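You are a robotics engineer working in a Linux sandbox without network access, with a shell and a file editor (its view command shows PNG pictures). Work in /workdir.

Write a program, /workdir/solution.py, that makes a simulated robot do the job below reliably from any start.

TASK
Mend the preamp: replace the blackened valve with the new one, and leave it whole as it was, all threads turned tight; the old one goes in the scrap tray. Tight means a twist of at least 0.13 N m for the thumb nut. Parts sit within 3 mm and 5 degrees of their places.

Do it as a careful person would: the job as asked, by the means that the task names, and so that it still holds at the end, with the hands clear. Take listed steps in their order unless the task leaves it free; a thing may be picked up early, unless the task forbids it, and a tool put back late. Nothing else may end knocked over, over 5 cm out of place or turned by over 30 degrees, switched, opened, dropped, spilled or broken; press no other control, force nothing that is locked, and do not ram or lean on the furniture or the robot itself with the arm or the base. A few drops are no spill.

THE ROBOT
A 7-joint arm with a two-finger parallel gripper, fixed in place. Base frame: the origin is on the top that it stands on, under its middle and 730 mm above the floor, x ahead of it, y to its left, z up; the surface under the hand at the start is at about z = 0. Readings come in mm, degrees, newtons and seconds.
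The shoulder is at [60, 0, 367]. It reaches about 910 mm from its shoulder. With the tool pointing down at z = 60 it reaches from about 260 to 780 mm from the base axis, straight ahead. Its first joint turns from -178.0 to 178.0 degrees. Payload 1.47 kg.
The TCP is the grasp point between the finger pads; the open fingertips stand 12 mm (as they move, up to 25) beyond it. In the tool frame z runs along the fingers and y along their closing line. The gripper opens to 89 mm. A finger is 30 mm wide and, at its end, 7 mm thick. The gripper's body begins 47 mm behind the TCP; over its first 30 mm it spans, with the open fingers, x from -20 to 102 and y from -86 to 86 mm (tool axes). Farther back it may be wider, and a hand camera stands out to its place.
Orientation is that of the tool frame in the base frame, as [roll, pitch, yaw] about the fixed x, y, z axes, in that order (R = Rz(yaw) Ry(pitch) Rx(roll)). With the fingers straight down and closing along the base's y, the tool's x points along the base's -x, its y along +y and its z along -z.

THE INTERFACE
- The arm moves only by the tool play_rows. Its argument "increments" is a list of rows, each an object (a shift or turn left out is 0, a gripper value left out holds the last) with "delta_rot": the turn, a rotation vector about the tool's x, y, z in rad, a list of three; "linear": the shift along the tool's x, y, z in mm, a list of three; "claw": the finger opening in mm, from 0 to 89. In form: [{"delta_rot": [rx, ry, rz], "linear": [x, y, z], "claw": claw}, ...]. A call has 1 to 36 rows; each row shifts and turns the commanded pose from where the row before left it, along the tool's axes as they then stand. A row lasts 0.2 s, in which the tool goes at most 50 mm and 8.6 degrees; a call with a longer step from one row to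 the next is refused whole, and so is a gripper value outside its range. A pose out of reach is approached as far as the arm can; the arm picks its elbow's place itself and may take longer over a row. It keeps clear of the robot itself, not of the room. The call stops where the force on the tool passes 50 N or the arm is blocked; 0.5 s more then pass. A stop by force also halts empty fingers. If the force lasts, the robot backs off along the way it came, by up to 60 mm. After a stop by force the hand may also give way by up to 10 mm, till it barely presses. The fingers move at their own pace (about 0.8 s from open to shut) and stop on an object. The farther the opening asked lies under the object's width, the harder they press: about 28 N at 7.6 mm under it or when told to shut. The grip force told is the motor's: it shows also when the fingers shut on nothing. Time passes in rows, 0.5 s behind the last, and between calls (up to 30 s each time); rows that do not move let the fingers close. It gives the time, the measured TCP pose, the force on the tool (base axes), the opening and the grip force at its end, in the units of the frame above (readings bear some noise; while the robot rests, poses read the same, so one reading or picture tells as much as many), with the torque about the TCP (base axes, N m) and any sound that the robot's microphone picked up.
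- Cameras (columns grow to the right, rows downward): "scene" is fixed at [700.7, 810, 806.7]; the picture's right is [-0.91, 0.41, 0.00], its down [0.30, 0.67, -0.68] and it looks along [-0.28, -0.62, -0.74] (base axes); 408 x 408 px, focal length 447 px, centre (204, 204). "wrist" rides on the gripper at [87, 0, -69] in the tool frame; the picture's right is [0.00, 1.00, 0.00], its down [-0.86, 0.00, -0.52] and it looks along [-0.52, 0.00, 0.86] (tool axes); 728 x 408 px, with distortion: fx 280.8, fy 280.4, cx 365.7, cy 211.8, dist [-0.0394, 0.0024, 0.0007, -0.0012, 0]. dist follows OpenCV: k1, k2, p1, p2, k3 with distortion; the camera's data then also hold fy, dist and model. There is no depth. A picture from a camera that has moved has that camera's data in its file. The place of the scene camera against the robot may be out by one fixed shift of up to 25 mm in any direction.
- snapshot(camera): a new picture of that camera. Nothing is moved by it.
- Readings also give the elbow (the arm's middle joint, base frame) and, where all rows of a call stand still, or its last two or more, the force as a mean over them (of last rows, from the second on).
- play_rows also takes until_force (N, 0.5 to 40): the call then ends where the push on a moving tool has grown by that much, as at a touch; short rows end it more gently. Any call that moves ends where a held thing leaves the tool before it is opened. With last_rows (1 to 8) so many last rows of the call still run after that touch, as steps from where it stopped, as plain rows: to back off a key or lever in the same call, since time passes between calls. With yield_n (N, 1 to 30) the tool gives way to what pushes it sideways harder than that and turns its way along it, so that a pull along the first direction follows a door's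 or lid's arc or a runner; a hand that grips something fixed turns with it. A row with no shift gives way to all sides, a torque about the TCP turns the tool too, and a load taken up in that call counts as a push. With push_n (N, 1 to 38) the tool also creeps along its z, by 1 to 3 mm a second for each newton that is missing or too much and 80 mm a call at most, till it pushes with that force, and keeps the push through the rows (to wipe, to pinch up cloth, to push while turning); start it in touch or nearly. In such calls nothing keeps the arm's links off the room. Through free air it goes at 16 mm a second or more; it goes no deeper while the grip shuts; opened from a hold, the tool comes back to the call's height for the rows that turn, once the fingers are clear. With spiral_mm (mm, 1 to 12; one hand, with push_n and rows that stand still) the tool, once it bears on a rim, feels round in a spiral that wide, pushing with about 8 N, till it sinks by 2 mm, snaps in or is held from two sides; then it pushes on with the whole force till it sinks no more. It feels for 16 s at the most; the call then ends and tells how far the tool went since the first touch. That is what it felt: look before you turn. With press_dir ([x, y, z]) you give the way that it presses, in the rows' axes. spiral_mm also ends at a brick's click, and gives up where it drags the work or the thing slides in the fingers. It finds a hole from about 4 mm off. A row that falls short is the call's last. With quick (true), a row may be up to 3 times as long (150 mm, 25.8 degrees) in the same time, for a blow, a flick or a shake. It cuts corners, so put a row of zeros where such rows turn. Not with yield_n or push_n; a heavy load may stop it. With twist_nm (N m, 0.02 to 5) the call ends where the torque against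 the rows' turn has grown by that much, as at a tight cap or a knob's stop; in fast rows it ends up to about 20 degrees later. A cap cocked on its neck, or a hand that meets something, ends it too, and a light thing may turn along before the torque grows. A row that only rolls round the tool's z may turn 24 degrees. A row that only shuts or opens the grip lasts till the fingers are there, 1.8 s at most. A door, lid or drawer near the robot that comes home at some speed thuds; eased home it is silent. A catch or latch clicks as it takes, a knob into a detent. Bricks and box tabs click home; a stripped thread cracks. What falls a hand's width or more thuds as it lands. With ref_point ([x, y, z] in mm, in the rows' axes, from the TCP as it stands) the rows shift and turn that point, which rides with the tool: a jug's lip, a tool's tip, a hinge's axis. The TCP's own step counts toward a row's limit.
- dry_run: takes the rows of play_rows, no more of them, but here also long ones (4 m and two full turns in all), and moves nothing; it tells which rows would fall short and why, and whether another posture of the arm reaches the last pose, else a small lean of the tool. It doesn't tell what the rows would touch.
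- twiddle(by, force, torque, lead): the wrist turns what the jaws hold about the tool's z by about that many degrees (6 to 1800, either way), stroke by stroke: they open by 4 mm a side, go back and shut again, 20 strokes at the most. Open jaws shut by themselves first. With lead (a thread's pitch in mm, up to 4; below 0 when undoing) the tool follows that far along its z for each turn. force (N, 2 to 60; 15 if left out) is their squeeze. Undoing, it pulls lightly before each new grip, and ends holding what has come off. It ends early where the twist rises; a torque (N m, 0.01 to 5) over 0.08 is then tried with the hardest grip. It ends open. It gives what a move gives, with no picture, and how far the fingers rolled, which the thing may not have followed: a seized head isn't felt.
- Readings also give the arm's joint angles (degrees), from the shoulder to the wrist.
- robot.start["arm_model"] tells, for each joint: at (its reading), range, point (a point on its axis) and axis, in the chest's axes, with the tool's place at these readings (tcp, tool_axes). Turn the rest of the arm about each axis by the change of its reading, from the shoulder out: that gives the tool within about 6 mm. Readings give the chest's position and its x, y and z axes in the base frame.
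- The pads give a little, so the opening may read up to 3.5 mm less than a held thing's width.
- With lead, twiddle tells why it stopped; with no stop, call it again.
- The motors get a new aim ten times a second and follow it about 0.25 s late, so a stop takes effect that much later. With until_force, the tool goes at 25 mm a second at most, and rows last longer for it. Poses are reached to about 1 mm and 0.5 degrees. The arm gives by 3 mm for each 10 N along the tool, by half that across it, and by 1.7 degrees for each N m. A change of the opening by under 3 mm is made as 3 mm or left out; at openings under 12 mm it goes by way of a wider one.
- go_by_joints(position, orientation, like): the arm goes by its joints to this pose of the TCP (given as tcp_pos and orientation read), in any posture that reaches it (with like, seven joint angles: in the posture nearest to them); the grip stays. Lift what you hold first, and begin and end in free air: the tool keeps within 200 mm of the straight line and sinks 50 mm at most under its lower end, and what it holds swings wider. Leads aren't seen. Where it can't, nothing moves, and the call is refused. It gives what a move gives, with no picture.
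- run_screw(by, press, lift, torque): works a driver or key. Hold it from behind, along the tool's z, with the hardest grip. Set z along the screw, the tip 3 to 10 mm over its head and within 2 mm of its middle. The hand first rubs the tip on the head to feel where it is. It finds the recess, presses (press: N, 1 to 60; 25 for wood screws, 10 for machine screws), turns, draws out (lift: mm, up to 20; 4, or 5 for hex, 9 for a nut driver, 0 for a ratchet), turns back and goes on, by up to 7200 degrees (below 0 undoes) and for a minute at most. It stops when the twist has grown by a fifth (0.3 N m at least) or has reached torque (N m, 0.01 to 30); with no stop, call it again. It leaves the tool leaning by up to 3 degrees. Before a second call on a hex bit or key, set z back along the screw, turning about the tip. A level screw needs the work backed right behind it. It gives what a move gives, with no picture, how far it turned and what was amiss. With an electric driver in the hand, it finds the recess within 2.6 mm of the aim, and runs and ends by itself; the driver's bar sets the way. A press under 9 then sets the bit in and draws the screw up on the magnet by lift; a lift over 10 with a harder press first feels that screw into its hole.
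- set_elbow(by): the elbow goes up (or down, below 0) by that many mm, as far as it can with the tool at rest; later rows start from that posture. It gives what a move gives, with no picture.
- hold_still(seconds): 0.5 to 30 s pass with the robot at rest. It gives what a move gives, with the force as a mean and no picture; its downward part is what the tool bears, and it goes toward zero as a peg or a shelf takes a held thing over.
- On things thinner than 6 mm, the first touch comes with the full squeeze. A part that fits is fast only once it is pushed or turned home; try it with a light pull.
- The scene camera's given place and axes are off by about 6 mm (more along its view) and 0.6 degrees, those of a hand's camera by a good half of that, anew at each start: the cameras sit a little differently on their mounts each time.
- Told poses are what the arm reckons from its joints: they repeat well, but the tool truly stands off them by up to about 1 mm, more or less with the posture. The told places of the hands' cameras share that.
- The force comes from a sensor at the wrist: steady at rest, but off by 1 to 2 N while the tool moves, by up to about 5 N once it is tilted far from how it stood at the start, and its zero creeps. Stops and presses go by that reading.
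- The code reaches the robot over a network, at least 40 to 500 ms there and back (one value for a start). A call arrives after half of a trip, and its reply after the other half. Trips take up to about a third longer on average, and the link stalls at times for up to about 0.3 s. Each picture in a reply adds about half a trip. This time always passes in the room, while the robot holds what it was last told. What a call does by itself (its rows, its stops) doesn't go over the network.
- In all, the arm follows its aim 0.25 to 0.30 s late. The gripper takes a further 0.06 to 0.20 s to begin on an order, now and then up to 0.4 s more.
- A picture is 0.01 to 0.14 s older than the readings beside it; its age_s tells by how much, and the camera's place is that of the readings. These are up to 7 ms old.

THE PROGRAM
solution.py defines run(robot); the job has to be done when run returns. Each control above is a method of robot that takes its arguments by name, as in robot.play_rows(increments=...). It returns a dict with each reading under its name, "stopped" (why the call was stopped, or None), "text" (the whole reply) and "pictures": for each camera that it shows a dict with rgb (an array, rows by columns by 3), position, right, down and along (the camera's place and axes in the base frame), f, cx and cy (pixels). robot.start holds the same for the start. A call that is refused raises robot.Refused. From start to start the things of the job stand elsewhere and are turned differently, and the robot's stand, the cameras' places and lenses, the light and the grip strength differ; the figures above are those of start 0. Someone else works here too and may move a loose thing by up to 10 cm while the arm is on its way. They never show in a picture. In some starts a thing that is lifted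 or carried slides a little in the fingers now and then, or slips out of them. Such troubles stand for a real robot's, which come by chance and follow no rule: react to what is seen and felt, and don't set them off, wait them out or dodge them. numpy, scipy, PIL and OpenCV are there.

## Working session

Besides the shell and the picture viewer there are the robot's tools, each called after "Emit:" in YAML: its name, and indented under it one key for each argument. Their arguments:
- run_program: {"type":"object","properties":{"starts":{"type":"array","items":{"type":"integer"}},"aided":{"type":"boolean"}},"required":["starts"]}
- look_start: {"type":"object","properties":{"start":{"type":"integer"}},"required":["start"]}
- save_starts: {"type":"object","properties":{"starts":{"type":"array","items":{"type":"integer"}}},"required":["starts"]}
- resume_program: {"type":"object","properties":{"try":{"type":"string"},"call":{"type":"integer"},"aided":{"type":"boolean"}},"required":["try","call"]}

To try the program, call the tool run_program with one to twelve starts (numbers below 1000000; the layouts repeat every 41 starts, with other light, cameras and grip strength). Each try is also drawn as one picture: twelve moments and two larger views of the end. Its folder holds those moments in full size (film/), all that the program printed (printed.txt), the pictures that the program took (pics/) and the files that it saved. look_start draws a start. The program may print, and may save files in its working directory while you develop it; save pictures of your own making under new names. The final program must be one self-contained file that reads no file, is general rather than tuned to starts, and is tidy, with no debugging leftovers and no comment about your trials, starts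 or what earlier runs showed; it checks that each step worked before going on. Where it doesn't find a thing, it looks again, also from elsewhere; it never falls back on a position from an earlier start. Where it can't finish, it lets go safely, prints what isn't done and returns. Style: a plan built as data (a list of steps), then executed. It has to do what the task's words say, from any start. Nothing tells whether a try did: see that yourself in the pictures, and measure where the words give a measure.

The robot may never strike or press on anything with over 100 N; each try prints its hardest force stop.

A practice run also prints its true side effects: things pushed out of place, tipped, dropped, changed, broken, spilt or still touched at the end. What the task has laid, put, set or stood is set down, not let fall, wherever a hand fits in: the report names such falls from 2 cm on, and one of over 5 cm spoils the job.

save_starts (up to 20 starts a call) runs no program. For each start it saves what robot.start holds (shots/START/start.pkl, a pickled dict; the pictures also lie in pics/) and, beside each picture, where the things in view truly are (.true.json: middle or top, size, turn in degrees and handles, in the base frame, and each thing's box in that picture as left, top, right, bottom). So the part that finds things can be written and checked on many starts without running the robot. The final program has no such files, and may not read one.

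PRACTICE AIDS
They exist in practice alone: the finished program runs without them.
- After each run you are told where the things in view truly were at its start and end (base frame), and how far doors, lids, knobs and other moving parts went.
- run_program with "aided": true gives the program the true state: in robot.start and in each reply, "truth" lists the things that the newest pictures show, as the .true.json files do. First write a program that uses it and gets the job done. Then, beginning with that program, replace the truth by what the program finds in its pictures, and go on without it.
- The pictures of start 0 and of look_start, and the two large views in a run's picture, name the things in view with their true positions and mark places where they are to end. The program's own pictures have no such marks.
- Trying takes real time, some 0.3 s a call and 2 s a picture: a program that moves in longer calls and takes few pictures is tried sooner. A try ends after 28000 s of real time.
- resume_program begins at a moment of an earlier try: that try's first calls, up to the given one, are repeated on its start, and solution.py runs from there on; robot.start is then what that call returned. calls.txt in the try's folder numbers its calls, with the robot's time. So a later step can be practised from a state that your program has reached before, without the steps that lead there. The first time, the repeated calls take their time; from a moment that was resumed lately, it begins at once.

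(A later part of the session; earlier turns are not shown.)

```bash
cd /workdir && ls && ls dev && wc -l src/*.py && cat dev/gt dev/ctx dev/flipg.py dev/mk.sh
```

```text
dev
pics
runs
shots
solution.py
src
start0
bstand.py
c1.py
c241.py
c241b.py
c241c.py
c245.py
c245b.py
collect.py
ctx
drop.py
e40.py
e41.py
e42.py
edge.py
final_057.py
final_064.py
flip.py
flipg.py
free.pkl
g1.py
geo0.py
geo1.pkl
geo1.py
gt
k1.py
low.py
m0.png
m12.png
m24.png
m36.png
mk.sh
mock.py
mont.py
mounts.pkl
p1.py
p2.py
push
q1.py
q10.py
q11.py
q12.py
q13.py
q14.py
q2.py
q20.py
q21.py
q22.py
q23.py
q24.py
q25.py
q26.py
q27.py
q3.py
q4.py
q40.py
q41.py
q42.py
q5.py
q6.py
q7.py
q8.py
q9.py
reach.py
s1.py
st
stripes
stub_push.py
sub.py
t.png
t1.py
t2.png
t2.py
t3.py
t4.py
t5.py
t6.py
t7.py
t8.py
t9.py
tile.py
tr
trace.py
util.py
v1.py
v2.py
v3.py
v4.py
v5.py
xlib.py
   134 src/00_head.py
   351 src/10_fit.py
   251 src/12_things.py
    91 src/14_ground.py
   180 src/16_bench.py
   201 src/20_arm.py
   436 src/30_hand.py
   550 src/40_job.py
  2194 total
#!/bin/bash
# guard story of a try
sed -n "/^== ${2:-flip}/,\$p" /workdir/runs/$1/trace.txt | grep "best(.*) 214\|seen guard\|FAILED\|^==\|grip<shut_on\|grip<release\|grasp \[" | sed -e 's/, /,/g' -e 's/  */ /g' -e 's/ 214 match//' -e 's/ moved \[[^ ]* \?[^ ]* [^ ]* \?\([^ ]*\)\] .*/ /' -e 's/ moved .*//' -e 's/ az .*gap/ gap/' | tr -d '\n' | sed -e 's/ *best//g' -e 's/\(#[0-9]\|==\)/\n\1/g' -e 's/ seen guard/ SG/g' -e 's/FAILED/\n   FAILED/g' | cut -c1-${W:-330}; echo
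#!/bin/bash
# ctx run start pattern before after [nth]
grep -v 'search\|^$' /workdir/runs/$1_start$2/trace.txt | grep -B$4 -A$5 -m${6:-1} "$3" | tail -n $(($4+$5+1)) | sed -e 's/stopped in row \([0-9]*\): the force on the tool changed.*/touch@\1/' -e "s/{'until_force': \([0-9.]*\)}/uf\1/" -e 's/, /,/g' -e 's/  */ /g' -e 's/; the commanded pose is now the measured one//' | uniq | cut -c1-${W:-150}


# ---- development: turn the guard onto its back once it is off, then put it back and screw on one nut
_plan0=make_plan
def make_plan(job):
    p=_plan0(job); return p[:6]+[('flip',job.turn_guard_over)]+p[10:11]
#!/bin/bash
# mk.sh [tries] [extra files]
cd /workdir && T=${1:-8}; shift; cat src/*.py dev/trace.py "$@" | sed "s/^TRIES = 8/TRIES = $T/" > solution.py && python -c "import ast;ast.parse(open('/workdir/solution.py').read())"
```

```bash
cd /workdir && cat src/40_job.py
```

```text
# -------------------------------------------------------------------- the job

NUT_GRIP, GUARD_GRIP, VALVE_GRIP = 27.5, 15.5, 54.0  # the TCP's height over each part's origin
TIGHT = 0.22  # N m
UPRIGHT_REACH = 715.0


class Job(Handler):
    """The steps of the job.  Each can be called again after it has failed."""

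    drawn = 0 * UP

    def calibrate(self):
        """Fit the hand camera's place on its mount to four views of the preamp."""
        arm, bench, preamp = self.arm, self.bench, self.bench.preamp
        centre, first = preamp.pose.p * (1, 1, 0), (135, 155, 115)[len(self.shunned) % 3]
        self.travel(Pose(centre + UP * 240, downward(self.chain.bearing(centre) + first)), claw=50)
        views = [self.look()]
        for height in (180, 180, 240):
            arm.roll(90)
            arm.go(Pose(centre + UP * height, arm.aim.R))
            views.append(self.look())
        around, fits = np.arange(-150, 151, 6), []
        misses = sorted(product((0, 5, -5), (0, 5, -5), (0, 3, -3), (0, 7, -7, 14, -14)),
                        key=lambda miss: np.linalg.norm(vec(*miss) * (1, 1, 1.5, 0.5)))
        for view in views:
            if bench.spot(preamp, Sight([view], bench.wood), grid(around, around, 0) + centre):
                guesses = [preamp.pose @ flat_pose((x, y), yaw, z) for x, y, yaw, z in misses]
                fits.append((view, *best_fit([view], preamp.model, guesses, OFF_BENCH)))
        if not fits:
            preamp.missed = True
            raise Failed("the preamp isn't where it was")
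        best = max(match for *_, match in fits)
        clear, poses, _ = zip(*(entry for entry in fits if entry[2] > best - 0.13))
        pose, _ = fit(clear, preamp.model, flat_pose(poses[0].p, poses[0].yaw), spans=(2, 3, 2, 2), singly=poses)
        preamp.pose, match = fit(views, preamp.model, pose, spans=(3, 2, 2, 1.5, 1.5), singly=[pose] * len(views))
        if match <= 0.7:
            arm.mount[:] = 0
            raise Failed("the pictures of the preamp don't agree")

    # Bringing the preamp within reach

    def slide_preamp(self, shift):
        """Slide the preamp over the bench by its guard, bearing some of its weight so that it doesn't dig in."""
        arm, bench = self.arm, self.bench
        grips = grips_from_above(GUARD_GRIP, (0, 180))
        ends = [(bench.home(bench.guard) @ grip).shifted(shift) for _, grip in grips]
        grip = self.approach(bench.guard, grips, self.rate(ends, bench.guard.opening, but=[bench.preamp]))
        if grip is None:
            raise Failed("the guard is out of reach")
        self.close_on(bench.guard, grip)
        self.go(grip.raised(3.5))
        arrived = not self.touch(grip.raised(3.5).shifted(shift), force=30, step=3)
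        slid = (arm.pose.p - grip.p) * (1, 1, 0)
        bench.preamp.pose, self.drawn = bench.preamp.pose.shifted(slid), self.drawn + slid
        self.go(grip.shifted(slid))
        arm.grip(bench.guard.opening)
        self.go(arm.aim.raised(HOVER))
        self.confirm(bench.preamp, self.look())
        if not arrived:
            raise Failed("the preamp doesn't slide as it should")

    def draw_near(self):
        """Slide the preamp toward the robot if the hand can't stand upright over both nuts."""
        bench = self.bench
        studs = np.array([bench.home(nut).p for nut in bench.nuts])
        if self.chain.radius(studs).max() < UPRIGHT_REACH:
            return
        shifts = np.vstack([circle(length, 0, 24) for length in range(10, 130, 8)])
        beyond = np.maximum(self.chain.radius(studs + shifts[:, None]).max(1) - (UPRIGHT_REACH - 12), 0)
        chassis = bench.preamp.pose(Model().box(-98, 98, -37, 73, 10, 10).skin(12))
        room = np.min([bench.distance(chassis + share * shifts[:, None], but=[bench.preamp]).min(1)
                       for share in (0.5, 1)], 0)
        costs = beyond / 4 + np.linalg.norm(shifts, axis=1) / 30 + 8 * np.maximum(1 - room / 25, 0) ** 2
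        self.slide_preamp(shifts[costs.argmin()])

    def slide_back(self):
        if np.linalg.norm(self.drawn) > 10:
            self.slide_preamp(-self.drawn)

    # Thumb nuts

    def stroke(self, nut):
        """The two ends of the widest clear turn of the hand over a nut, as azimuths from its bearing."""
        centre = self.bench.home(nut).p + UP * NUT_GRIP
        offsets = np.arange(-150, 151, 15)
        poses = [Pose(centre, downward(self.chain.bearing(centre) + offset)) for offset in offsets]
        clear = (self.clearance(poses, nut.opening, but=[self.bench.preamp]) > 12) & (self.chain.solve(poses)[1] > 0.05)
        labels, _ = ndimage.label(clear)
        widest = offsets[labels == 1 + np.bincount(labels, minlength=2)[1:].argmax()]
        if len(widest) < 4:
            raise Failed(f"there is no room to turn the {nut.name}")
        return widest[0], widest[-1]

    def nut_grip(self, nut, offset):
        """The grip on a nut on its stud, in its home, with the hand at an azimuth from its bearing."""
        home = self.bench.home(nut)
        angle = self.chain.bearing(home.p) + offset - home.yaw
        return Pose(UP * (NUT_GRIP + nut.undone * PITCH / 360), downward(angle))

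    def straddle(self, nut):
        """Bring the open jaws round a nut on its stud; return the ends of their stroke."""
        grip = self.approach(nut, [(0, self.nut_grip(nut, np.mean(self.stroke(nut))))])
        if grip is None:
            raise Failed(f"the {nut.name} is out of reach")
        self.come_down(nut, grip)
        return self.stroke(nut)

    def roll_to(self, nut, offset):
        """Roll the open jaws round a nut to an azimuth from its bearing."""
        aim = self.arm.aim
        self.arm.roll(wrap(azimuth(aim.R[:, 0]) - self.chain.bearing(aim.p)) - offset)
        self.arm.settle(self.bench.home(nut) @ self.nut_grip(nut, offset))

    def unscrew(self, nut):
        """Undo a nut and lift it off its stud."""
        arm = self.arm
        first, last = self.straddle(nut)
        span = last - first
        for _ in range(int(1.6 * THREAD / span)):
            self.roll_to(nut, first)
            self.shut_on(nut)
            rise = min(span, THREAD - nut.undone)
            if not arm.roll(-span, -rise * PITCH / 360):
                raise Failed(f"the {nut.name} won't turn")
            nut.undone += rise
            if nut.undone > THREAD - 50:
                seat, before = arm.aim, arm.force[2]
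                arm.go(seat.raised(4), step=2, rest=2)
                if arm.force[2] > before - 4:
                    self.hold(nut, arm.pose @ Pose(vec(0, 0, NUT_GRIP), turn("x", 180)))
                    self.go(seat.raised(8), step=2)
                    self.go(seat.raised(30), step=10)
                    return
                arm.go(seat)
            arm.grip(nut.opening)
        raise Failed(f"the {nut.name} doesn't come off")

    def remove_nut(self, nut):
        if nut.fitted:
            self.unscrew(nut)
        self.put_aside()

    def screw_down(self, nut):
        """Run a nut down its thread and turn it tight; tell whether it had taken the thread."""
        arm = self.arm
        first, last = self.straddle(nut)
        span = last - first
        for _ in range(int(1.6 * THREAD / span)):
            self.roll_to(nut, last)
            self.shut_on(nut)
            if nut.undone > THREAD - 700:
                arm.go(arm.aim.raised(-1.2))
            drop = min(span, nut.undone)
            snug = not arm.roll(span, drop * PITCH / 360, twist_nm=0.1)
            arm.grip(nut.opening)
            if snug:
                break
            nut.undone -= drop
        else:
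            return False
        self.roll_to(nut, (first + last) / 2)
        if not any(arm.twiddle(40, TIGHT) for _ in range(3)):
            raise Failed(f"the {nut.name} doesn't get tight")
        arm.grip(nut.opening)
        arm.go(arm.aim.raised(HOVER))
        return True

    def turn_over(self, nut):
        """Tip a loose nut twice the same way, by the fingers' corner: onto its edge, and onto its other face."""
        grips = [(0, grip @ Pose(vec(8, 0, 0))) for _, grip in grips_from_above(NUT_GRIP, AROUND + 180)]
        for choice, posture, next_grip in ((grips, NUT_ON_EDGE, grips[0][1]), (grips[:1], NUT_FLAT, None)):
            self.inspect(nut)
            if not self.pick_up(nut, choice):
                raise Failed(f"the {nut.name} lies out of reach")
            self.set_on_bench(downward(0, 64), posture, next_grip)

    def fit_nut(self, nut):
        bench = self.bench
        if not nut.fitted:
            self.fetch(nut, grips_from_above(NUT_GRIP, AROUND))
            bearing = self.chain.bearing(bench.home(nut).p)
            across = sorted(wrap(bench.preamp.pose.yaw + vec(90, -90) - bearing), key=abs)
            self.line_up(nut, STUD_TOP - GUARD_TOP, bearing + np.clip(across, *self.stroke(nut)))
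            self.sink(nut, STUD_TOP - GUARD_TOP, 3.5)
            nut.undone = THREAD
            self.let_go(nut)
        if not self.screw_down(nut):
            self.lift_out(nut, grips_from_above(NUT_GRIP, AROUND), 14, 6)
            self.put_aside()
            self.turn_over(nut)
            raise Failed(f"the {nut.name} took no thread that way up")
        nut.undone = np.clip(self.height_over_home(nut) * 360 / PITCH, 0, THREAD)
        if nut.undone > THREAD / 2:
            self.unscrew(nut)
            raise Failed(f"the {nut.name} bound before it was down")

    # Taking parts out of the preamp and seating them in it

    def lift_out(self, part, grips, height, force):
        """Grip a fitted part and draw it straight up."""
        grip = self.approach(part, grips)
        if grip is None:
            raise Failed(f"the {part.name} is out of reach")
        self.close_on(part, grip)
        home = self.bench.home(part)
        if self.arm.touch(grip.raised(height), force) and not self.arm.lost:
            self.arm.go(grip)
            raise Failed(f"the {part.name} is stuck")
        self.hold(part, home.raised(height))
        self.check_held()
        self.go(grip.raised(height + 25))

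    def seating_costs(self, part, grips, floor):
        """What it costs to seat a part with each of some grips on it, for which its origin is this high."""
        poses = [self.bench.home(part) @ grip.raised(-floor) for _, grip in grips]
        return self.rate(poses, part.opening, but=[self.bench.preamp])

    def fitting(self, part, height=0.0):
        """The tool pose that has the held part at a height over its home."""
        return self.bench.home(part).raised(height) @ self.bench.grasp.inv()

    def line_up(self, part, rim, azimuths=()):
        """Bring the held part just over the rim of its home; a round one with the hand at one of some azimuths.

        It is first set on the rim a little aside: the height felt there lets a picture tell just how it is held.
        """
        arm, bench = self.arm, self.bench
        spins = [azimuth(self.fitting(part).R[:, 0]) - angle for angle in azimuths] or [0]
        grasps = [bench.grasp @ flat_pose(0 * UP, spin) for spin in spins]
        costs = self.rate([bench.home(part) @ grasp.inv() for grasp in grasps], part.opening, but=[bench.preamp])
        if np.isinf(costs.min()):
            raise Failed(f"the place of the {part.name} is out of reach")
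        bench.grasp = grasps[(costs + 0.2 * np.arange(len(costs))).argmin()]
        for _ in range(3):
            before = bench.preamp.pose
            self.travel(self.fitting(part, rim + 25))
            view = self.look()
            self.check_grasp(view)
            self.confirm(bench.preamp, view)
            if np.linalg.norm(bench.preamp.pose.p - before.p) < 12:
                break
        other_side = np.inf
        for offset in (3.5, -4.5) if part is bench.guard else (2.2, -3):
            aside = self.fitting(part, rim).shifted(offset * arm.aim.R[:, 1])
            self.go(aside.raised(10), step=5)
            if self.touch(aside.raised(-9)):
                depth = aside.p[2] - arm.pose.p[2]
                if depth < 3.4 or abs(depth - other_side) < 1:  # It can't have gone in from both sides.
                    self.check_grasp(self.look(), bench.home(part).p[2] + rim)
                    self.go(arm.aim.raised(3))
                    return
                other_side = depth
            self.go(aside.raised(10), step=5)
        raise Failed(f"the {part.name} meets no rim")

    def sink(self, part, rim, enough):
        """Lower a part that is lined up till it has sunk enough below the rim, lifting it for each new try."""
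        arm, bench = self.arm, self.bench
        threaded, idle = part in bench.nuts, arm.force[2]
        for attempt, miss in enumerate([*np.zeros((3, 3)), *circle(0.7, 0, 5), *circle(1.4, 0, 6)]):
            goal = self.fitting(part, rim).shifted(miss)
            arm.settle(goal.raised(3))
            self.touch(goal.raised(-enough - 7), force=4)
            if 0.5 < goal.p[2] - arm.pose.p[2] < enough:
                self.touch(goal.raised(-enough - 7), force=8)
            if threaded and attempt and goal.p[2] - arm.pose.p[2] < 2:
                arm.press(8, spiral_mm=3)
                self.check_held()
            sunk = goal.p[2] - arm.pose.p[2]
            if sunk > enough:
                return
            view = self.look()
            if sunk < 0.5:
                self.check_grasp(view, bench.home(part).p[2] + rim)
            if attempt:
                self.confirm(bench.preamp, view)
            self.go(arm.aim.raised(3 + max(sunk, 0)))
            if threaded and arm.force[2] < idle - 4.5:  # It has caught its thread after all.
                return self.go(arm.aim.raised(-3))
        raise Failed(f"the {part.name} doesn't go into its place")

    def let_go(self, part):
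        """Leave the held part fitted."""
        self.release()
        self.bench.set_fitted(part, True)

    def height_over_home(self, part):
        """How far a fitted part stands over its home, as seen from where the hand is."""
        view = self.look()
        self.confirm(self.bench.preamp, view)
        home = self.bench.home(part)
        pose, match = best_fit([view], part.model, [home.raised(z) for z in (0, 2.5, 5)], AT_HOME)
        if match < 0.5:
            raise Failed(f"the {part.name} is not to be seen in its place")
        return pose.p[2] - home.p[2]

    # The guard

    def remove_guard(self):
        if self.bench.guard.fitted:
            self.lift_out(self.bench.guard, grips_from_above(GUARD_GRIP, (0, 180)), 16, 12)
        self.put_aside()

    def turn_guard_over(self):
        """Hang the guard from one end and lay it on its other face, with the bench swinging it round in the jaws."""
        bench, guard = self.bench, self.bench.guard
        self.fetch(guard, [grip for station, angle in ((84, 180), (-84, 0))
                           for grip in low_grips(guard, (station,), (angle,), (30, 36), (0,))])
        pinch = Pose(vec(-10, 0, 19))
        arc = [Pose(turn("y", -angle) @ vec(180, 0, 0) * (1.15, 1, 1) + (-123, 0, 6), downward(0, -lean)) @ pinch.inv()
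               for angle, lean in ((90, 82), (75, 82), (60, 70), (45, 52), (30, 35), (15, 17), (0, 0))]
        hanging, lying = bench.grasp, arc[-1].inv() @ GUARD_FLAT.offset
        try:
            bench.grasp = lying
            place = self.best_place([downward(angle) for angle in AROUND], GUARD_FLAT, arc[0]) @ arc[-1].inv()
        finally:
            bench.grasp = hanging
        self.go(self.chain.overhead(self.arm.aim, CRUISE))
        self.travel(self.chain.overhead(place @ arc[0], CRUISE))
        self.go(*(place @ pose for pose in arc[:-1]), (place @ arc[-1]).raised(15), step=8)
        bench.grasp, guard.posture = lying, GUARD_FLAT
        self.set_down(place @ arc[-1])

    def fit_guard(self):
        guard = self.bench.guard
        if guard.posture is GUARD_ON_BACK:
            self.turn_guard_over()
        if not guard.fitted:
            grips = grips_from_above(GUARD_HEIGHT + GUARD_GRIP, (0, 180))
            self.fetch(guard, grips, self.seating_costs(guard, grips, GUARD_HEIGHT))
            self.line_up(guard, GUARD_RIM)
            self.sink(guard, GUARD_RIM, GUARD_RIM - 2)
            self.let_go(guard)

    # The valves

    def tell_valves_apart(self):
        """See which of the two fitted valves is the blackened one, from as many sides as that takes."""
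        bench = self.bench
        sockets = [Pose(vec(SOCKET * side, 0, SOCKET_TOP)) for side in (-1, 1)]
        for angle in (-90, 90, -45, 135):
            self.travel(bench.preamp.place @ Pose(UP * 160 - 30 * heading(angle), downward(angle)), claw=80)
            view = self.look()
            self.confirm(bench.preamp, view)
            signs = np.subtract(*(soundness(view, bench.preamp.pose @ socket) for socket in sockets))
            if abs(np.sign(signs).sum()) == 2 and np.abs(signs).min() > 0.08:
                bench.old.home = bench.new.home = sockets[int(signs[0] > 0)]
                return
        raise Failed("the two valves look alike")

    def pull_old_valve(self):
        if self.bench.old.fitted:
            self.lift_out(self.bench.old, grips_from_above(VALVE_GRIP, (0, 180, 20, 160, -20, 200)), 22, 30)

    def scrap_old_valve(self):
        """Lay the old valve in the tray, as flat as the hand can, and see that it lies there."""
        bench, old = self.bench, self.bench.old
        if old not in bench.parts:
            return
        if bench.held is not old:
            self.seize(old)
        self.inspect(bench.tray)
        tray = bench.tray.pose
        turns = [downward(tray.yaw + angle, lean) for angle in AROUND for lean in range(0, 66, 5)]
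        poses = [self.resting(tray.p, axes, TRAY_FLOOR) for axes in turns]
        across, _, slope = np.array([(pose @ bench.grasp).R[:, 2] @ tray.R for pose in poses]).T
        costs = self.rate(poses, old.opening, way=UP * HOVER) + 3 * slope ** 2 + 2 * across ** 2
        if np.isinf(costs.min()):
            raise Failed("the scrap tray is out of reach")
        goal = poses[costs.argmin()]
        self.travel(goal.raised(HOVER))
        self.set_down(goal)
        bench.note_scrapped(self.inspect(bench.tray))
        if old in bench.parts:
            raise Failed("the blackened valve doesn't lie in the tray")

    def stand_up(self, valve):
        """Stand a valve on its pins, so that it can be gripped from above."""
        self.inspect(valve)
        if valve.posture is not STANDING:
            self.fetch(valve, low_grips(valve, (42,), 180 + vec(0, 10, -10, 20, -20, 30, -30), (55, 60, 51), (0,)))
            self.check_grasp(self.look())
            self.put_aside()

    def find_stripe(self, valve):
        """The azimuth of a standing valve's stripe, from a view that faces it."""
        centre = valve.pose.p * (1, 1, 0) + UP * (PIN + VALVE_GRIP + HOVER)
        bearing, offset = self.chain.bearing(centre), 0.0
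        for _ in range(7):
            self.travel(Pose(centre, downward(bearing + np.clip(offset, -155, 155))), claw=valve.opening)
            view = self.look()
            self.confirm(valve, view)
            if valve.posture is not STANDING:
                raise Failed(f"the {valve.name} has fallen over")
            centre = vec(*valve.pose.p[:2], centre[2])
            angle = stripe_angle(view, valve.pose)
            if angle is None:
                offset = wrap(offset + 75)
                continue
            stripe = valve.pose.yaw + angle - 90
            if abs(wrap(stripe - azimuth(view.camera.p - centre))) < 30:
                return stripe
            offset = wrap(stripe - bearing)
        raise Failed(f"the stripe on the {valve.name} is not to be seen")

    def fit_new_valve(self):
        """Grip the standing valve with its stripe in the camera's sight, and put it in with that toward the mark."""
        bench, new = self.bench, self.bench.new
        self.stand_up(new)
        stripe = self.find_stripe(new)
        new.pose = stood = flat_pose(new.pose.p, stripe + 90, PIN)
        offsets = vec(40, -40, 50, -50, 60, -60)
        grips = grips_from_above(PIN + VALVE_GRIP, offsets - 90)
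        self.fetch(new, grips, self.seating_costs(new, grips, PIN) + np.abs(offsets) / 20)
        view = self.look()
        self.check_grasp(view)
        angle = stripe_angle(view, view.tool @ bench.grasp)
        moved = np.linalg.norm(new.pose.p - stood.p) > 5
        if moved if angle is None else abs(angle) > 10:
            raise Failed("the new valve has been turned since its stripe was seen")
        if abs(angle or 0) > 2.5:
            bench.grasp = bench.grasp @ flat_pose(0 * UP, 0.6 * angle)
        for _ in range(3):
            self.line_up(new, PIN)
            self.sink(new, PIN, 0.7)
            if self.push_home(new):
                return self.let_go(new)
            self.go(self.arm.aim.raised(PIN + 8), step=3)
        raise Failed("the new valve doesn't go home")

    def push_home(self, valve):
        """Push a valve whose pins are at their holes, turning it as they twist it; tell whether it snapped home."""
        arm, bench = self.arm, self.bench
        forces, idle = [14, 22, 30, 30], arm.moment[2]
        for _ in range(9):
            snapped, torque = arm.press(forces[0], yield_n=2)
            if snapped:
                return True
            self.check_held()
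            pins, twist = (arm.pose @ bench.grasp)(-UP * PIN / 2), torque - idle
            sunk = PIN + self.fitting(valve).p[2] - arm.pose.p[2]
            if not (forces[0] - 10) / 8 < sunk < PIN + 8:
                break
            if abs(twist) > 0.07:
                spin = 1.5 * np.sign(twist) if sunk < 5 else np.clip(4 * twist, -1, 1)
                bench.grasp = bench.grasp @ flat_pose(0 * UP, -spin)
            if abs(twist) <= (0.07 if sunk < 5 else 0.12):
                forces.pop(0)
            if not forces:
                break
            self.go(self.fitting(valve).shifted(pins - bench.home(valve)(-UP * PIN / 2)))
        return False

    # Ending and recovering

    def look_over(self):
        """See that the preamp is whole and that the old valve lies in the tray, and leave the hand clear."""
        if not self.bench.tray_is_filled(self.inspect(self.bench.tray)):
            raise Failed("the blackened valve doesn't lie in the tray")
        self.inspect(self.bench.preamp)
        self.go(self.chain.overhead(self.arm.aim, 330))

    def get_clear(self):
        """Get the hand away from whatever it is at."""
        arm = self.arm
        arm.aim = arm.pose
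        if not self.bench.held and arm.gap < 70:
            arm.grip(max(arm.gap + 14, 30))
        if arm.aim.p[2] < CRUISE - HOVER:
            self.touch(arm.aim.backed(HOVER), force=15, step=5)

    def recover(self):
        """After a failure: take a fresh look, and set on the bench whatever is held or has fallen badly.

        What is held may sit loosely, so it is set down before the hand goes high, unless something has moved.
        """
        self.shunned.append(self.headed_for)
        self.get_clear()
        if not any(part.missed for part in self.bench.loose()):
            with suppress(Failed):
                self.put_aside()
        self.survey()
        self.put_aside()
        for part in self.bench.loose():
            astray = part.posture is NUT_ON_EDGE or part.width and part.place.p[2] > 0
            if astray and not self.bench.note_fallen_home(part):
                self.seize(part)
                self.put_aside()

    def give_up(self):
        """Leave the hand empty and clear, lowering what it holds onto whatever is below if there is no better place."""
        with suppress(Failed):
            self.get_clear()
            self.put_aside()
        with suppress(Failed):
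            if self.bench.held and self.touch(self.arm.aim.raised(15 - self.arm.aim.p[2]), step=5):
                self.release()
            self.go(self.chain.overhead(self.arm.aim, 330))


# ------------------------------------------------------------------- the plan

TRIES = 8


def make_plan(job):
    """The steps in their order: what each is called, what does it, and on what."""
    left, right = job.bench.nuts
    return [
        ("find the things on the bench", job.survey),
        ("calibrate the hand camera", job.calibrate),
        ("bring the preamp within reach", job.draw_near),
        ("take off the left thumb nut", job.remove_nut, left),
        ("take off the right thumb nut", job.remove_nut, right),
        ("take off the guard", job.remove_guard),
        ("tell which valve is blackened", job.tell_valves_apart),
        ("pull the blackened valve", job.pull_old_valve),
        ("lay the blackened valve in the scrap tray", job.scrap_old_valve),
        ("fit the new valve", job.fit_new_valve),
        ("put the guard back", job.fit_guard),
        ("screw on the left thumb nut", job.fit_nut, left),
        ("screw on the right thumb nut", job.fit_nut, right),
        ("slide the preamp back", job.slide_back),
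        ("look the work over", job.look_over),
    ]


def carry_out(job, name, action, *arguments):
    """Do a step, recovering and trying again if it fails; tell whether it worked."""
    for attempt in range(TRIES):
        try:
            if attempt:
                job.recover()
            action(*arguments)
            return True
        except Failed as trouble:
            print(f"Trying to {name}: {trouble}.")
    return False


def run(robot):
    job = Job(robot)
    plan = make_plan(job)
    for number, step in enumerate(plan):
        if not carry_out(job, *step):
            job.give_up()
            print("Not done: " + "; ".join(name for name, *_ in plan[number:]) + ".")
            return
    print("The preamp is mended.")
```

```bash
cd /workdir && cat src/30_hand.py
```

```text
# ------------------------------------------------------------------- handling

HOVER, CRUISE, WRIST_RADIUS = 45.0, 230.0, 50.0
AROUND = np.arange(0, 360, 15.0)

# Rounds of views over the bench: bearing from the mat's, radius, lean and height.
SURVEYS = (((25, 420, 30, 390), (5, 570, 20, 390), (-15, 420, 30, 390), (5, 380, 5, 390)),
           ((-10, 640, 25, 330), (25, 640, 25, 330), (45, 430, 15, 390), (-35, 430, 15, 390)))


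def grips_from_above(height, azimuths):
    return [(0.0, Pose(UP * height, downward(angle))) for angle in azimuths]


def low_grips(part, stations, azimuths, leans, rolls):
    """Grips, at some stations along a low part's x, with which the hand just clears the bench."""
    hands = np.vstack([hand_skin(gap) for gap in (part.width, part.opening)])
    grips = []
    for station, angle, lean, roll in product(stations, azimuths, leans, rolls):
        axes = turn("z", angle) @ turn("x", roll) @ downward(0, lean)
        pose = Pose(vec(station, 0, 0) - axes @ vec(-6 * np.sign(lean), 0, 15), axes)
        skew = 0 if part.posture is NUT_FLAT else wrap(2 * angle) / 2
        cost = (skew / 25) ** 2 + (roll / 12) ** 2 + ((station - stations[0]) / 35) ** 2 + abs(lean - leans[0]) / 60
        grips.append((cost, pose.raised(2.5 - pose(hands)[:, 2].min())))
    return grips


class Handler:
    """Looking, travelling, picking up and setting down."""

    def __init__(self, robot):
        self.arm, self.bench = Arm(robot), Bench()
        self.chain = self.arm.chain
        self.headed_for, self.shunned = self.arm.aim, []
        self.bearing = self.mat_bearing(View(robot.start["pictures"]["scene"]))

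    # Looking

    def look(self):
        view = self.arm.look()
        if self.bench.held:
            view.blinds.append((self.bench.held.model, view.tool @ self.bench.grasp))
        return view

    def mat_bearing(self, view):
        """The bearing of the cutting mat, round which the job lies; None if the view doesn't show it."""
        points = view.at_height(np.argwhere(green_pixels(view))[:, ::-1], 0.0)
        points = points[self.chain.radius(points) < 950]
        return self.chain.bearing(np.median(points, 0)) if len(points) > 1000 else None

    def view_from_above(self, bearing, radius, lean, height):
        pose = Pose(self.chain.foot + heading(bearing) * radius + UP * height, downward(bearing, lean))
        self.arm.swing(pose, self.chain.solve([pose])[0][0])
        return self.look()

    def survey(self):
        """Find all loose things and map the bench, from as many places as that takes."""
        arm, bench = self.arm, self.bench
        arm.go(self.chain.overhead(arm.aim, 330), claw=None if bench.held else 0)
        start = self.chain.bearing(arm.aim.p)
        for offset in (0, -60, 60, -120, 120):
            if self.bearing is None:
                self.bearing = self.mat_bearing(self.view_from_above(np.clip(start + offset, -170, 170), 430, 30, 390))
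        if self.bearing is None:
            raise Failed("the cutting mat is not to be seen")
        span = np.arange(-1000, 1000, 6)
        spots = grid(span, span, 0)
        spots = spots[(np.abs(self.chain.radius(spots) - 605) < 345) &
                      (unit(spots - self.chain.foot) @ heading(self.bearing + 5) > 0.25)]
        views, unseen = [], bench.loose()
        for places in SURVEYS:
            views += [self.view_from_above(self.bearing + offset, *place) for offset, *place in places]
            bench.wood = wood_hues(views)
            if bench.wood is None:
                continue
            sight = Sight(views, bench.wood)
            unseen = [part for part in unseen if not (part.pose and bench.confirm(part, sight, spots))]
            if bench.tray not in unseen:
                bench.note_scrapped(sight)
            if all([self.hunt(part, sight, spots) for part in bench.loose() if part.missed]):
                bench.ground = Ground(sight, bench.things(), bench.ground)
                return
        self.bearing = None if bench.wood is None else self.bearing
        raise Failed("can't find the " + ", the ".join(part.name for part in bench.loose() if part.missed))

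    def hunt(self, part, sight, spots):
        """Find a missing part by its colours; one that may have fallen, by close looks at its likely places."""
        bench, last = self.bench, (part.pose, part.posture)
        if not (part.width and bench.ground):
            return bench.spot(part, sight, spots)
        likely = [(place @ posture.offset, posture)
                  for posture, place in bench.sightings(part, part.postures, sight, spots)[:3]]
        for (part.pose, part.posture), sides in zip([last, *likely], (5, 2, 2, 2)):
            if self.look_around(part, sides):
                return True
        part.pose, part.posture = last
        return False

    def look_around(self, part, sides):
        """Look closely, from some sides, round the place where a part is thought to be; tell whether it is there."""
        centre = part.pose.p * (1, 1, 0) + UP * DECK
        poses = [Pose(centre, downward(self.chain.bearing(centre) + angle, lean)).backed(CRUISE - 20)
                 for angle, lean in ((0, 0), (90, 15), (-90, 15), (150, 0), (-150, 0), (0, 30), (180, 30))]
        for index in np.flatnonzero(self.rate(poses, self.arm.gap, self.load(), way=0 * UP) < np.inf)[:sides]:
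            self.travel(poses[index])
            if self.bench.confirm(part, Sight([self.look()], self.bench.wood)):
                return True
        return False

    def confirm(self, part, view):
        if not self.bench.confirm(part, Sight([view], self.bench.wood)):
            part.missed = True
            raise Failed(f"the {part.name} isn't where it was")

    def inspect(self, part):
        """Look down on a loose part, past whatever is held, bring its pose up to date and return the sight."""
        arm, bench = self.arm, self.bench
        skin = part.pose(part.model.skin(20))
        turns = list(product(np.arange(-150, 181, 30), (0, 25)))
        middle, facing = part.pose(part.model.middle), azimuth(arm.aim.R[:, 0])
        poses = [Pose(middle, downward(facing + angle, lean)).backed(CRUISE - 20) for angle, lean in turns]
        hidden = [sum(model.hides(other.local(pose(arm.camera.p)), other.local(skin)).mean()
                      for model, other in bench.things([part, bench.tray])) for pose in poses]
        costs = self.rate(poses, arm.gap, self.load(), way=0 * UP) + np.abs(turns) @ (0.002, 0.015) + 3 * vec(*hidden)
        self.travel(poses[costs.argmin()])
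        view = self.look()
        self.confirm(part, view)
        return Sight([view], bench.wood)

    def check_grasp(self, view, height=None):
        """Bring the held part's place in the jaws up to date, at the height that it is felt to have; it may slide."""
        bench, axes = self.bench, view.tool.R
        held, slides, slack = view.tool @ bench.grasp, (0, 4, -4, 8, -8), IN_JAWS
        if height is not None:
            held, slack = held.raised(height - held.p[2]), slack * (1, 1, 0.01, 1, 1, 1)
        pose, match = fit([view], bench.held.model, held, slack, axes=axes)
        if match < 0.85:
            shifts = sorted(product(slides, (0,), slides if height is None else (0,)), key=np.linalg.norm)[1:]
            slid = best_fit([view], bench.held.model, [held.shifted(axes @ shift) for shift in shifts], slack, axes)
            pose, match = slid if slid[1] > match + 0.1 else (pose, match)
        if match < 0.45:
            raise Failed(f"the {bench.held.name} doesn't sit well in the jaws")
        bench.grasp = view.tool.inv() @ pose

    def check_held(self):
        """Make sure that what should be in the jaws still is."""
        part = self.bench.held
        if part and (self.arm.gap < part.width - 6 or self.arm.lost):
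            part.lay(self.arm.pose @ self.bench.grasp)
            part.missed, self.bench.held = True, None
            raise Failed(f"the {part.name} slipped out of the jaws")

    # Travelling

    def clearance(self, poses, gap, load=None, but=()):
        """For each tool pose, how far the hand and its load (points in the tool frame) are from obstacles."""
        hand = hand_skin(gap)
        skin = hand if load is None else np.vstack([hand, load])
        points = np.array([pose(skin) for pose in poses])
        gaps = [self.bench.distance(points, but), 10 * points[:, :len(hand), 2]]
        rims = np.vstack([pose(model.rims) for model, pose in self.bench.things(but)] + [-1000 * UP])
        rims = np.array([pose.local(rims) for pose in poses])
        return np.hstack(gaps + [solid.distance(rims) for solid in hand_bulk(gap)]).min(1)

    def rate(self, poses, gap, load=None, but=(), way=None):
        """What it costs to come down to each tool pose: much near obstacles and limits, endless beyond them."""
        joints, ease = self.chain.solve(poses)
        costs, able = np.full(len(poses), np.inf), np.flatnonzero(ease > 0.08)
        if len(able):
            near = [poses[i] for i in able]
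            hover = [pose.backed(HOVER) if way is None else pose.shifted(way) for pose in near]
            high = [self.chain.overhead(pose, CRUISE) for pose in hover]
            between = [Pose((a.p + b.p) / 2, a.R) for a, b in zip(hover, high)]
            wrists = self.chain.wrists(near, joints[able])
            room = np.min([self.clearance(stage, gap, load, but) for stage in (near, hover, between, high)] +
                          [self.bench.distance(wrists) - WRIST_RADIUS, wrists[:, 2] - WRIST_RADIUS], 0)
            ease = np.min([ease[able], self.chain.solve(hover)[1], self.chain.solve(high)[1]], 0)
            cost = 3 * np.maximum(1 - room / 22, 0) ** 2 + 3 * np.maximum(1 - ease / 0.6, 0) ** 2
            cost += np.abs(joints[able] - self.arm.joints).max(1) / 1000
            for bad in self.shunned:
                cost += [2 * (np.linalg.norm(pose.p - bad.p) < 40 and np.linalg.norm(pose.R - bad.R) < 0.4)
                         for pose in hover]
            costs[able] = np.where((room > 2.4) & (ease > 0.08), cost, np.inf)
        return costs

    def load(self):
        return self.bench.grasp(self.bench.held.model.skin(15)) if self.bench.held else None

    def travel(self, goal, claw=None):
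        """Go to a pose by way of a height at which nothing is in the way."""
        arm, chain = self.arm, self.chain
        self.headed_for, gap = goal, max(arm.gap, claw or 0)
        for height in (CRUISE - 50, CRUISE, 310, 390):
            start, end = chain.overhead(arm.aim, height), chain.overhead(goal, height)
            first = chain.descend(start.p[None], start.R[None], arm.joints[None])[0][0]
            last = chain.solve([end])[0][0]
            places, axes, _ = chain.forward(np.linspace(first, last, 24))
            if self.clearance(list(map(Pose, places, axes)), gap, self.load()).min() > 30:
                break
        if start.p[2] > arm.aim.p[2]:
            self.go(start)
        try:
            arm.swing(end, last)
        finally:
            self.check_held()
        if claw and abs(claw - arm.gap) > 2:
            arm.grip(claw)
        if np.linalg.norm(goal.p - end.p) > 0 and self.touch(goal, force=10, step=5):
            raise Failed("the hand met something on its way down")

    def go(self, *goals, **options):
        try:
            self.arm.go(*goals, **options)
        finally:
            self.check_held()

    def touch(self, goal, force=3.0, step=2.0):
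        touched = self.arm.touch(goal, force, step)
        self.check_held()
        return touched

    # Picking up

    def approach(self, part, grips, also=0, limit=np.inf):
        """Hover over the best of some grips on a part, and return it; None if none of them will do.

        grips are (cost, tool pose) in the part's level frame, or in its home if it is fitted.
        The part is looked at from there, and followed if it isn't where it was.
        """
        bench = self.bench
        watched = bench.preamp if part.fitted else part

        def frame_now():
            return bench.home(part) if part.fitted else part.place

        for _ in range(4):
            before, posture = frame_now(), part.posture
            poses = [before @ grip for _, grip in grips]
            costs = np.array([cost for cost, _ in grips]) + self.rate(poses, part.opening, but=[watched]) + also
            if costs.min() >= limit:
                return None
            grip = grips[costs.argmin()][1]
            self.travel((before @ grip).backed(HOVER), claw=part.opening)
            self.confirm(watched, self.look())
            after = frame_now()
            if part.posture is not posture:
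                raise Failed(f"the {part.name} doesn't lie as it did")
            if np.linalg.norm(after.p - before.p) < 12 and abs(wrap(after.yaw - before.yaw)) < 10:
                return after @ grip
            if not part.fitted:
                self.inspect(part)
        raise Failed(f"the {part.name} keeps moving")

    def come_down(self, part, grip):
        """Go from a hover to the grip on a part."""
        self.go(grip.backed(HOVER - 12))
        if self.touch(grip, force=6, step=4):
            self.go(grip.backed(HOVER))
            raise Failed(f"the fingers met something at the {part.name}")

    def shut_on(self, part):
        self.arm.grip(0)
        askew = 4 * (part.posture in (LYING, NUT_ON_EDGE) and not part.fitted)
        if not -5 < self.arm.gap - part.width < 3.5 + askew:
            raise Failed(f"the jaws missed the {part.name}")

    def close_on(self, part, grip):
        self.come_down(part, grip)
        self.shut_on(part)

    def hold(self, part, pose):
        """Note that a part, which was at a pose, is now held, centred and squared by the jaws."""
        grasp = self.arm.pose.inv() @ pose
        axis = grasp.R[:, 2]
        waist = grasp.p + axis * ((vec(0, 0, 15) - grasp.p) @ axis)
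        square = frame(axis * (1, 0, 1), grasp.R[:, 0]) @ grasp.R.T
        self.bench.held = part
        self.bench.grasp = Pose(waist * (1, 0, 1) + square @ (grasp.p - waist), square @ grasp.R)
        self.bench.set_fitted(part, False)

    def pick_up(self, part, grips, also=0, limit=np.inf):
        """Pick up a loose part; tell whether any of the grips would do."""
        grip = self.approach(part, grips, also, limit)
        if grip is None:
            return False
        self.close_on(part, grip)
        self.hold(part, part.pose)
        self.go(grip.raised(10), step=5)
        self.go(grip.backed(HOVER))
        return True

    def seize(self, part):
        """Pick up a loose part in any way."""
        leans = (0, 18, -18, 35, -35, 50, 62)
        skews = [end + skew for end in (0, 180) for skew in range(-30, 31, 15)]
        if part.posture is NUT_FLAT:
            grips = [(cost + abs(aside) / 15, grip @ Pose(vec(aside, 0, 0)))
                     for cost, grip in low_grips(part, (0,), AROUND, leans, (0,)) for aside in (0, 9)
                     if not aside or grip.tilt > 179]
        elif part.posture is NUT_ON_EDGE:
            grips = [(2 * cost, grip @ Pose(vec(8 * (grip.tilt > 179), 0, 0)))
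                     for cost, grip in low_grips(part, (0,), skews, (62, 56, 50, 0), (0,))]
        elif part is self.bench.guard:
            grips = low_grips(part, (0, 25, -25, 45, -45, 65, -65), (0, 180), leans, (0,))
        elif part.posture is STANDING:
            grips = [(abs(lean) / 40, Pose(UP * 48, downward(angle, lean)).backed(18))
                     for angle, lean in product(AROUND, leans[:5])]
        else:
            grips = low_grips(part, (42, 10), skews, leans, (0, 10, -10, 20, -20))
        costs, poses = vec(*(cost for cost, _ in grips)), [part.place @ grip for _, grip in grips]
        wide, narrow = ((costs + self.rate(poses, part.width + spare, but=[part])).min() for spare in (WIDE, NARROW))
        part.spare_opening = NARROW if narrow + 0.6 < wide else WIDE
        try:
            if not self.pick_up(part, grips):
                if part.posture in (LYING, NUT_FLAT, NUT_ON_EDGE):
                    self.draw_clear(part)
                raise Failed(f"the {part.name} lay out of reach")
        finally:
            part.spare_opening = WIDE

    def draw_clear(self, part):
        """Pinch a nut where there is room, or a lying valve at its two ends, and move it a little into the open."""
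        arm = self.arm
        middle, angles, part.spare_opening = vec(0, 0, 9), AROUND, WIDE
        if part.posture is LYING:
            middle, angles, part.spare_opening = vec(25, 0, 5), (90, -90), 89 - part.width
        grips = [(abs(aside) / 10, Pose(middle + aside * heading(angle), downward(angle, lean)).backed(19)
                  .raised(abs(lean) / 4)) for aside, angle, lean in product((0, 6, -6, 12), angles, (0, -8, -15, 15))]
        grip = self.approach(part, grips)
        if grip:
            ways = circle(45, 0, 12)
            skins = part.pose(part.model.skin(10)) + ways[:, None]
            self.come_down(part, grip)
            arm.grip(part.opening - 25)
            arm.touch(grip.shifted(ways[self.bench.distance(skins, but=[part]).min(1).argmax()]), force=5)
            part.pose = part.pose.shifted(arm.aim.p - grip.p)
            arm.grip(part.opening)
            arm.go(arm.aim.backed(HOVER))

    def fetch(self, part, grips, also=0):
        """Pick up a loose part by one of some grips; if it lies badly for all of them, first lay it elsewhere."""
        costs = np.array([cost for cost, _ in grips]) + also
        if self.pick_up(part, grips, also, limit=costs.min() + 2):
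            return
        self.seize(part)
        self.put_aside(grips[costs.argmin()][1])
        if not self.pick_up(part, grips, also):
            raise Failed(f"the {part.name} lies out of reach")

    # Setting down

    def resting(self, spot, axes, floor=0.0):
        """The tool pose with these axes at which the held part just rests on a floor, with its middle over a spot."""
        load = self.load() @ axes.T
        middle = (load.min(0) + load.max(0)) / 2
        return Pose(vec(spot[0] - middle[0], spot[1] - middle[1], floor - load[:, 2].min()), axes)

    def free_places(self, turns):
        """Costs and tool poses, each with one of these axes, that set the held part on bare bench, the best first."""
        bench, opening = self.bench, self.bench.held.opening
        span = np.arange(-900, 900, 18)
        spots = grid(span, span, 0)
        spots = spots[(bench.ground.room_at(spots) > 20) & (np.abs(self.chain.radius(spots) - 490) < 180)]
        fingers = grid((-15, 15), (-opening / 2 - 8, opening / 2 + 8), 20)
        ways = np.linspace(self.arm.aim.p * (1, 1, 0), spots, 24)
        over_things = np.maximum(bench.distance(ways + UP * 5) < 12, 0.12).mean(0)
        carrying, places = over_things * np.linalg.norm(ways[-1] - ways[0], axis=1) / 120, []
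        for axes in turns:
            over = self.resting(0 * UP, axes)
            feet = spots[:, None] + over(np.vstack([self.load()[::3], fingers])) * (1, 1, 0) + UP * 5
            room = np.minimum(bench.ground.room_at(feet), bench.distance(feet)).min(1)
            costs = 4 * np.maximum(1 - room / 40, 0) ** 2 + carrying
            if bench.new in bench.loose():
                costs += np.maximum(1 - np.linalg.norm(feet - bench.new.pose.p, axis=2).min(1) / 130, 0)
            places += [(cost, over.shifted(spot)) for cost, spot in zip(costs[room > 6], spots[room > 6])]
        return sorted(places, key=lambda entry: entry[0])

    def best_place(self, turns, posture, next_grip):
        """The free place that is easiest to set the held part on, and to take it from by a next grip."""
        part, places, best = self.bench.held, self.free_places(turns), (np.inf, None)
        for first in range(0, len(places), 200):
            costs, poses = zip(*places[first:first + 200])
            if costs[0] + 0.4 > best[0]:
                break
            costs = costs + self.rate(poses, part.opening, self.load(), way=UP * HOVER)
            if next_grip:
                costs += self.rate([posture.place(pose @ self.bench.grasp) @ next_grip for pose in poses], part.opening)
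            best = min(best, (costs.min(), poses[costs.argmin()]), key=lambda entry: entry[0])
        if np.isinf(best[0]):
            raise Failed(f"there is no room to set the {part.name} down")
        return best[1]

    def release(self):
        """Let go of the held part where it rests, and draw back from it."""
        arm, bench = self.arm, self.bench
        self.go(arm.aim.raised(0.5))
        part, bench.held = bench.held, None
        part.lay(arm.pose @ bench.grasp)
        arm.grip(part.opening)
        arm.go(arm.aim.backed(HOVER), step=15)

    def set_down(self, goal):
        """Lower the held part from above a tool pose till it rests, and let go of it."""
        if self.touch(goal.raised(9), force=5, step=5) or not self.touch(goal.raised(-9)):
            self.go(goal.raised(HOVER))
            raise Failed(f"the {self.bench.held.name} doesn't come to rest where it should")
        self.release()

    def put_aside(self, next_grip=None):
        """Set whatever is held on the bare bench, if need be where a next grip on it is easy."""
        bench, part = self.bench, self.bench.held
        if not part:
            return
        posture, axes = part.postures[0], bench.grasp.R.T
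        if part.posture is NUT_ON_EDGE:
            # Tipped by some 60 degrees from how it was gripped, it settles on its face.
            axes = downward(0, 0 if abs(bench.grasp.R[2, 2]) > 0.4 else 62)
        elif STANDING in part.postures:
            if -bench.grasp.R[2, 2] > np.cos(np.radians(45)):
                posture = STANDING
            else:
                axes = frame(vec(1, 0, 0), UP) @ frame(bench.grasp.R[:, 2], -UP).T
        self.set_on_bench(axes, posture, next_grip)

    def set_on_bench(self, axes, posture, next_grip):
        """Set the held part on a bare place, in a posture, with the tool's axes turned about the upright as suits."""
        bench, part = self.bench, self.bench.held
        goal = self.best_place([turn("z", angle) @ axes for angle in AROUND], posture, next_grip)
        self.travel(goal.raised(HOVER))
        harmless = (*BENCH, "shaded mat") + ("black",) * (part is bench.guard)
        like, seen = Sight([self.look()], bench.wood).each(harmless, goal(self.load()) * (1, 1, 0))
        if (seen - like).sum() > 0.5 * seen.sum() + 3:
            raise Failed(f"the place for the {part.name} isn't free")
        self.set_down(goal)
```

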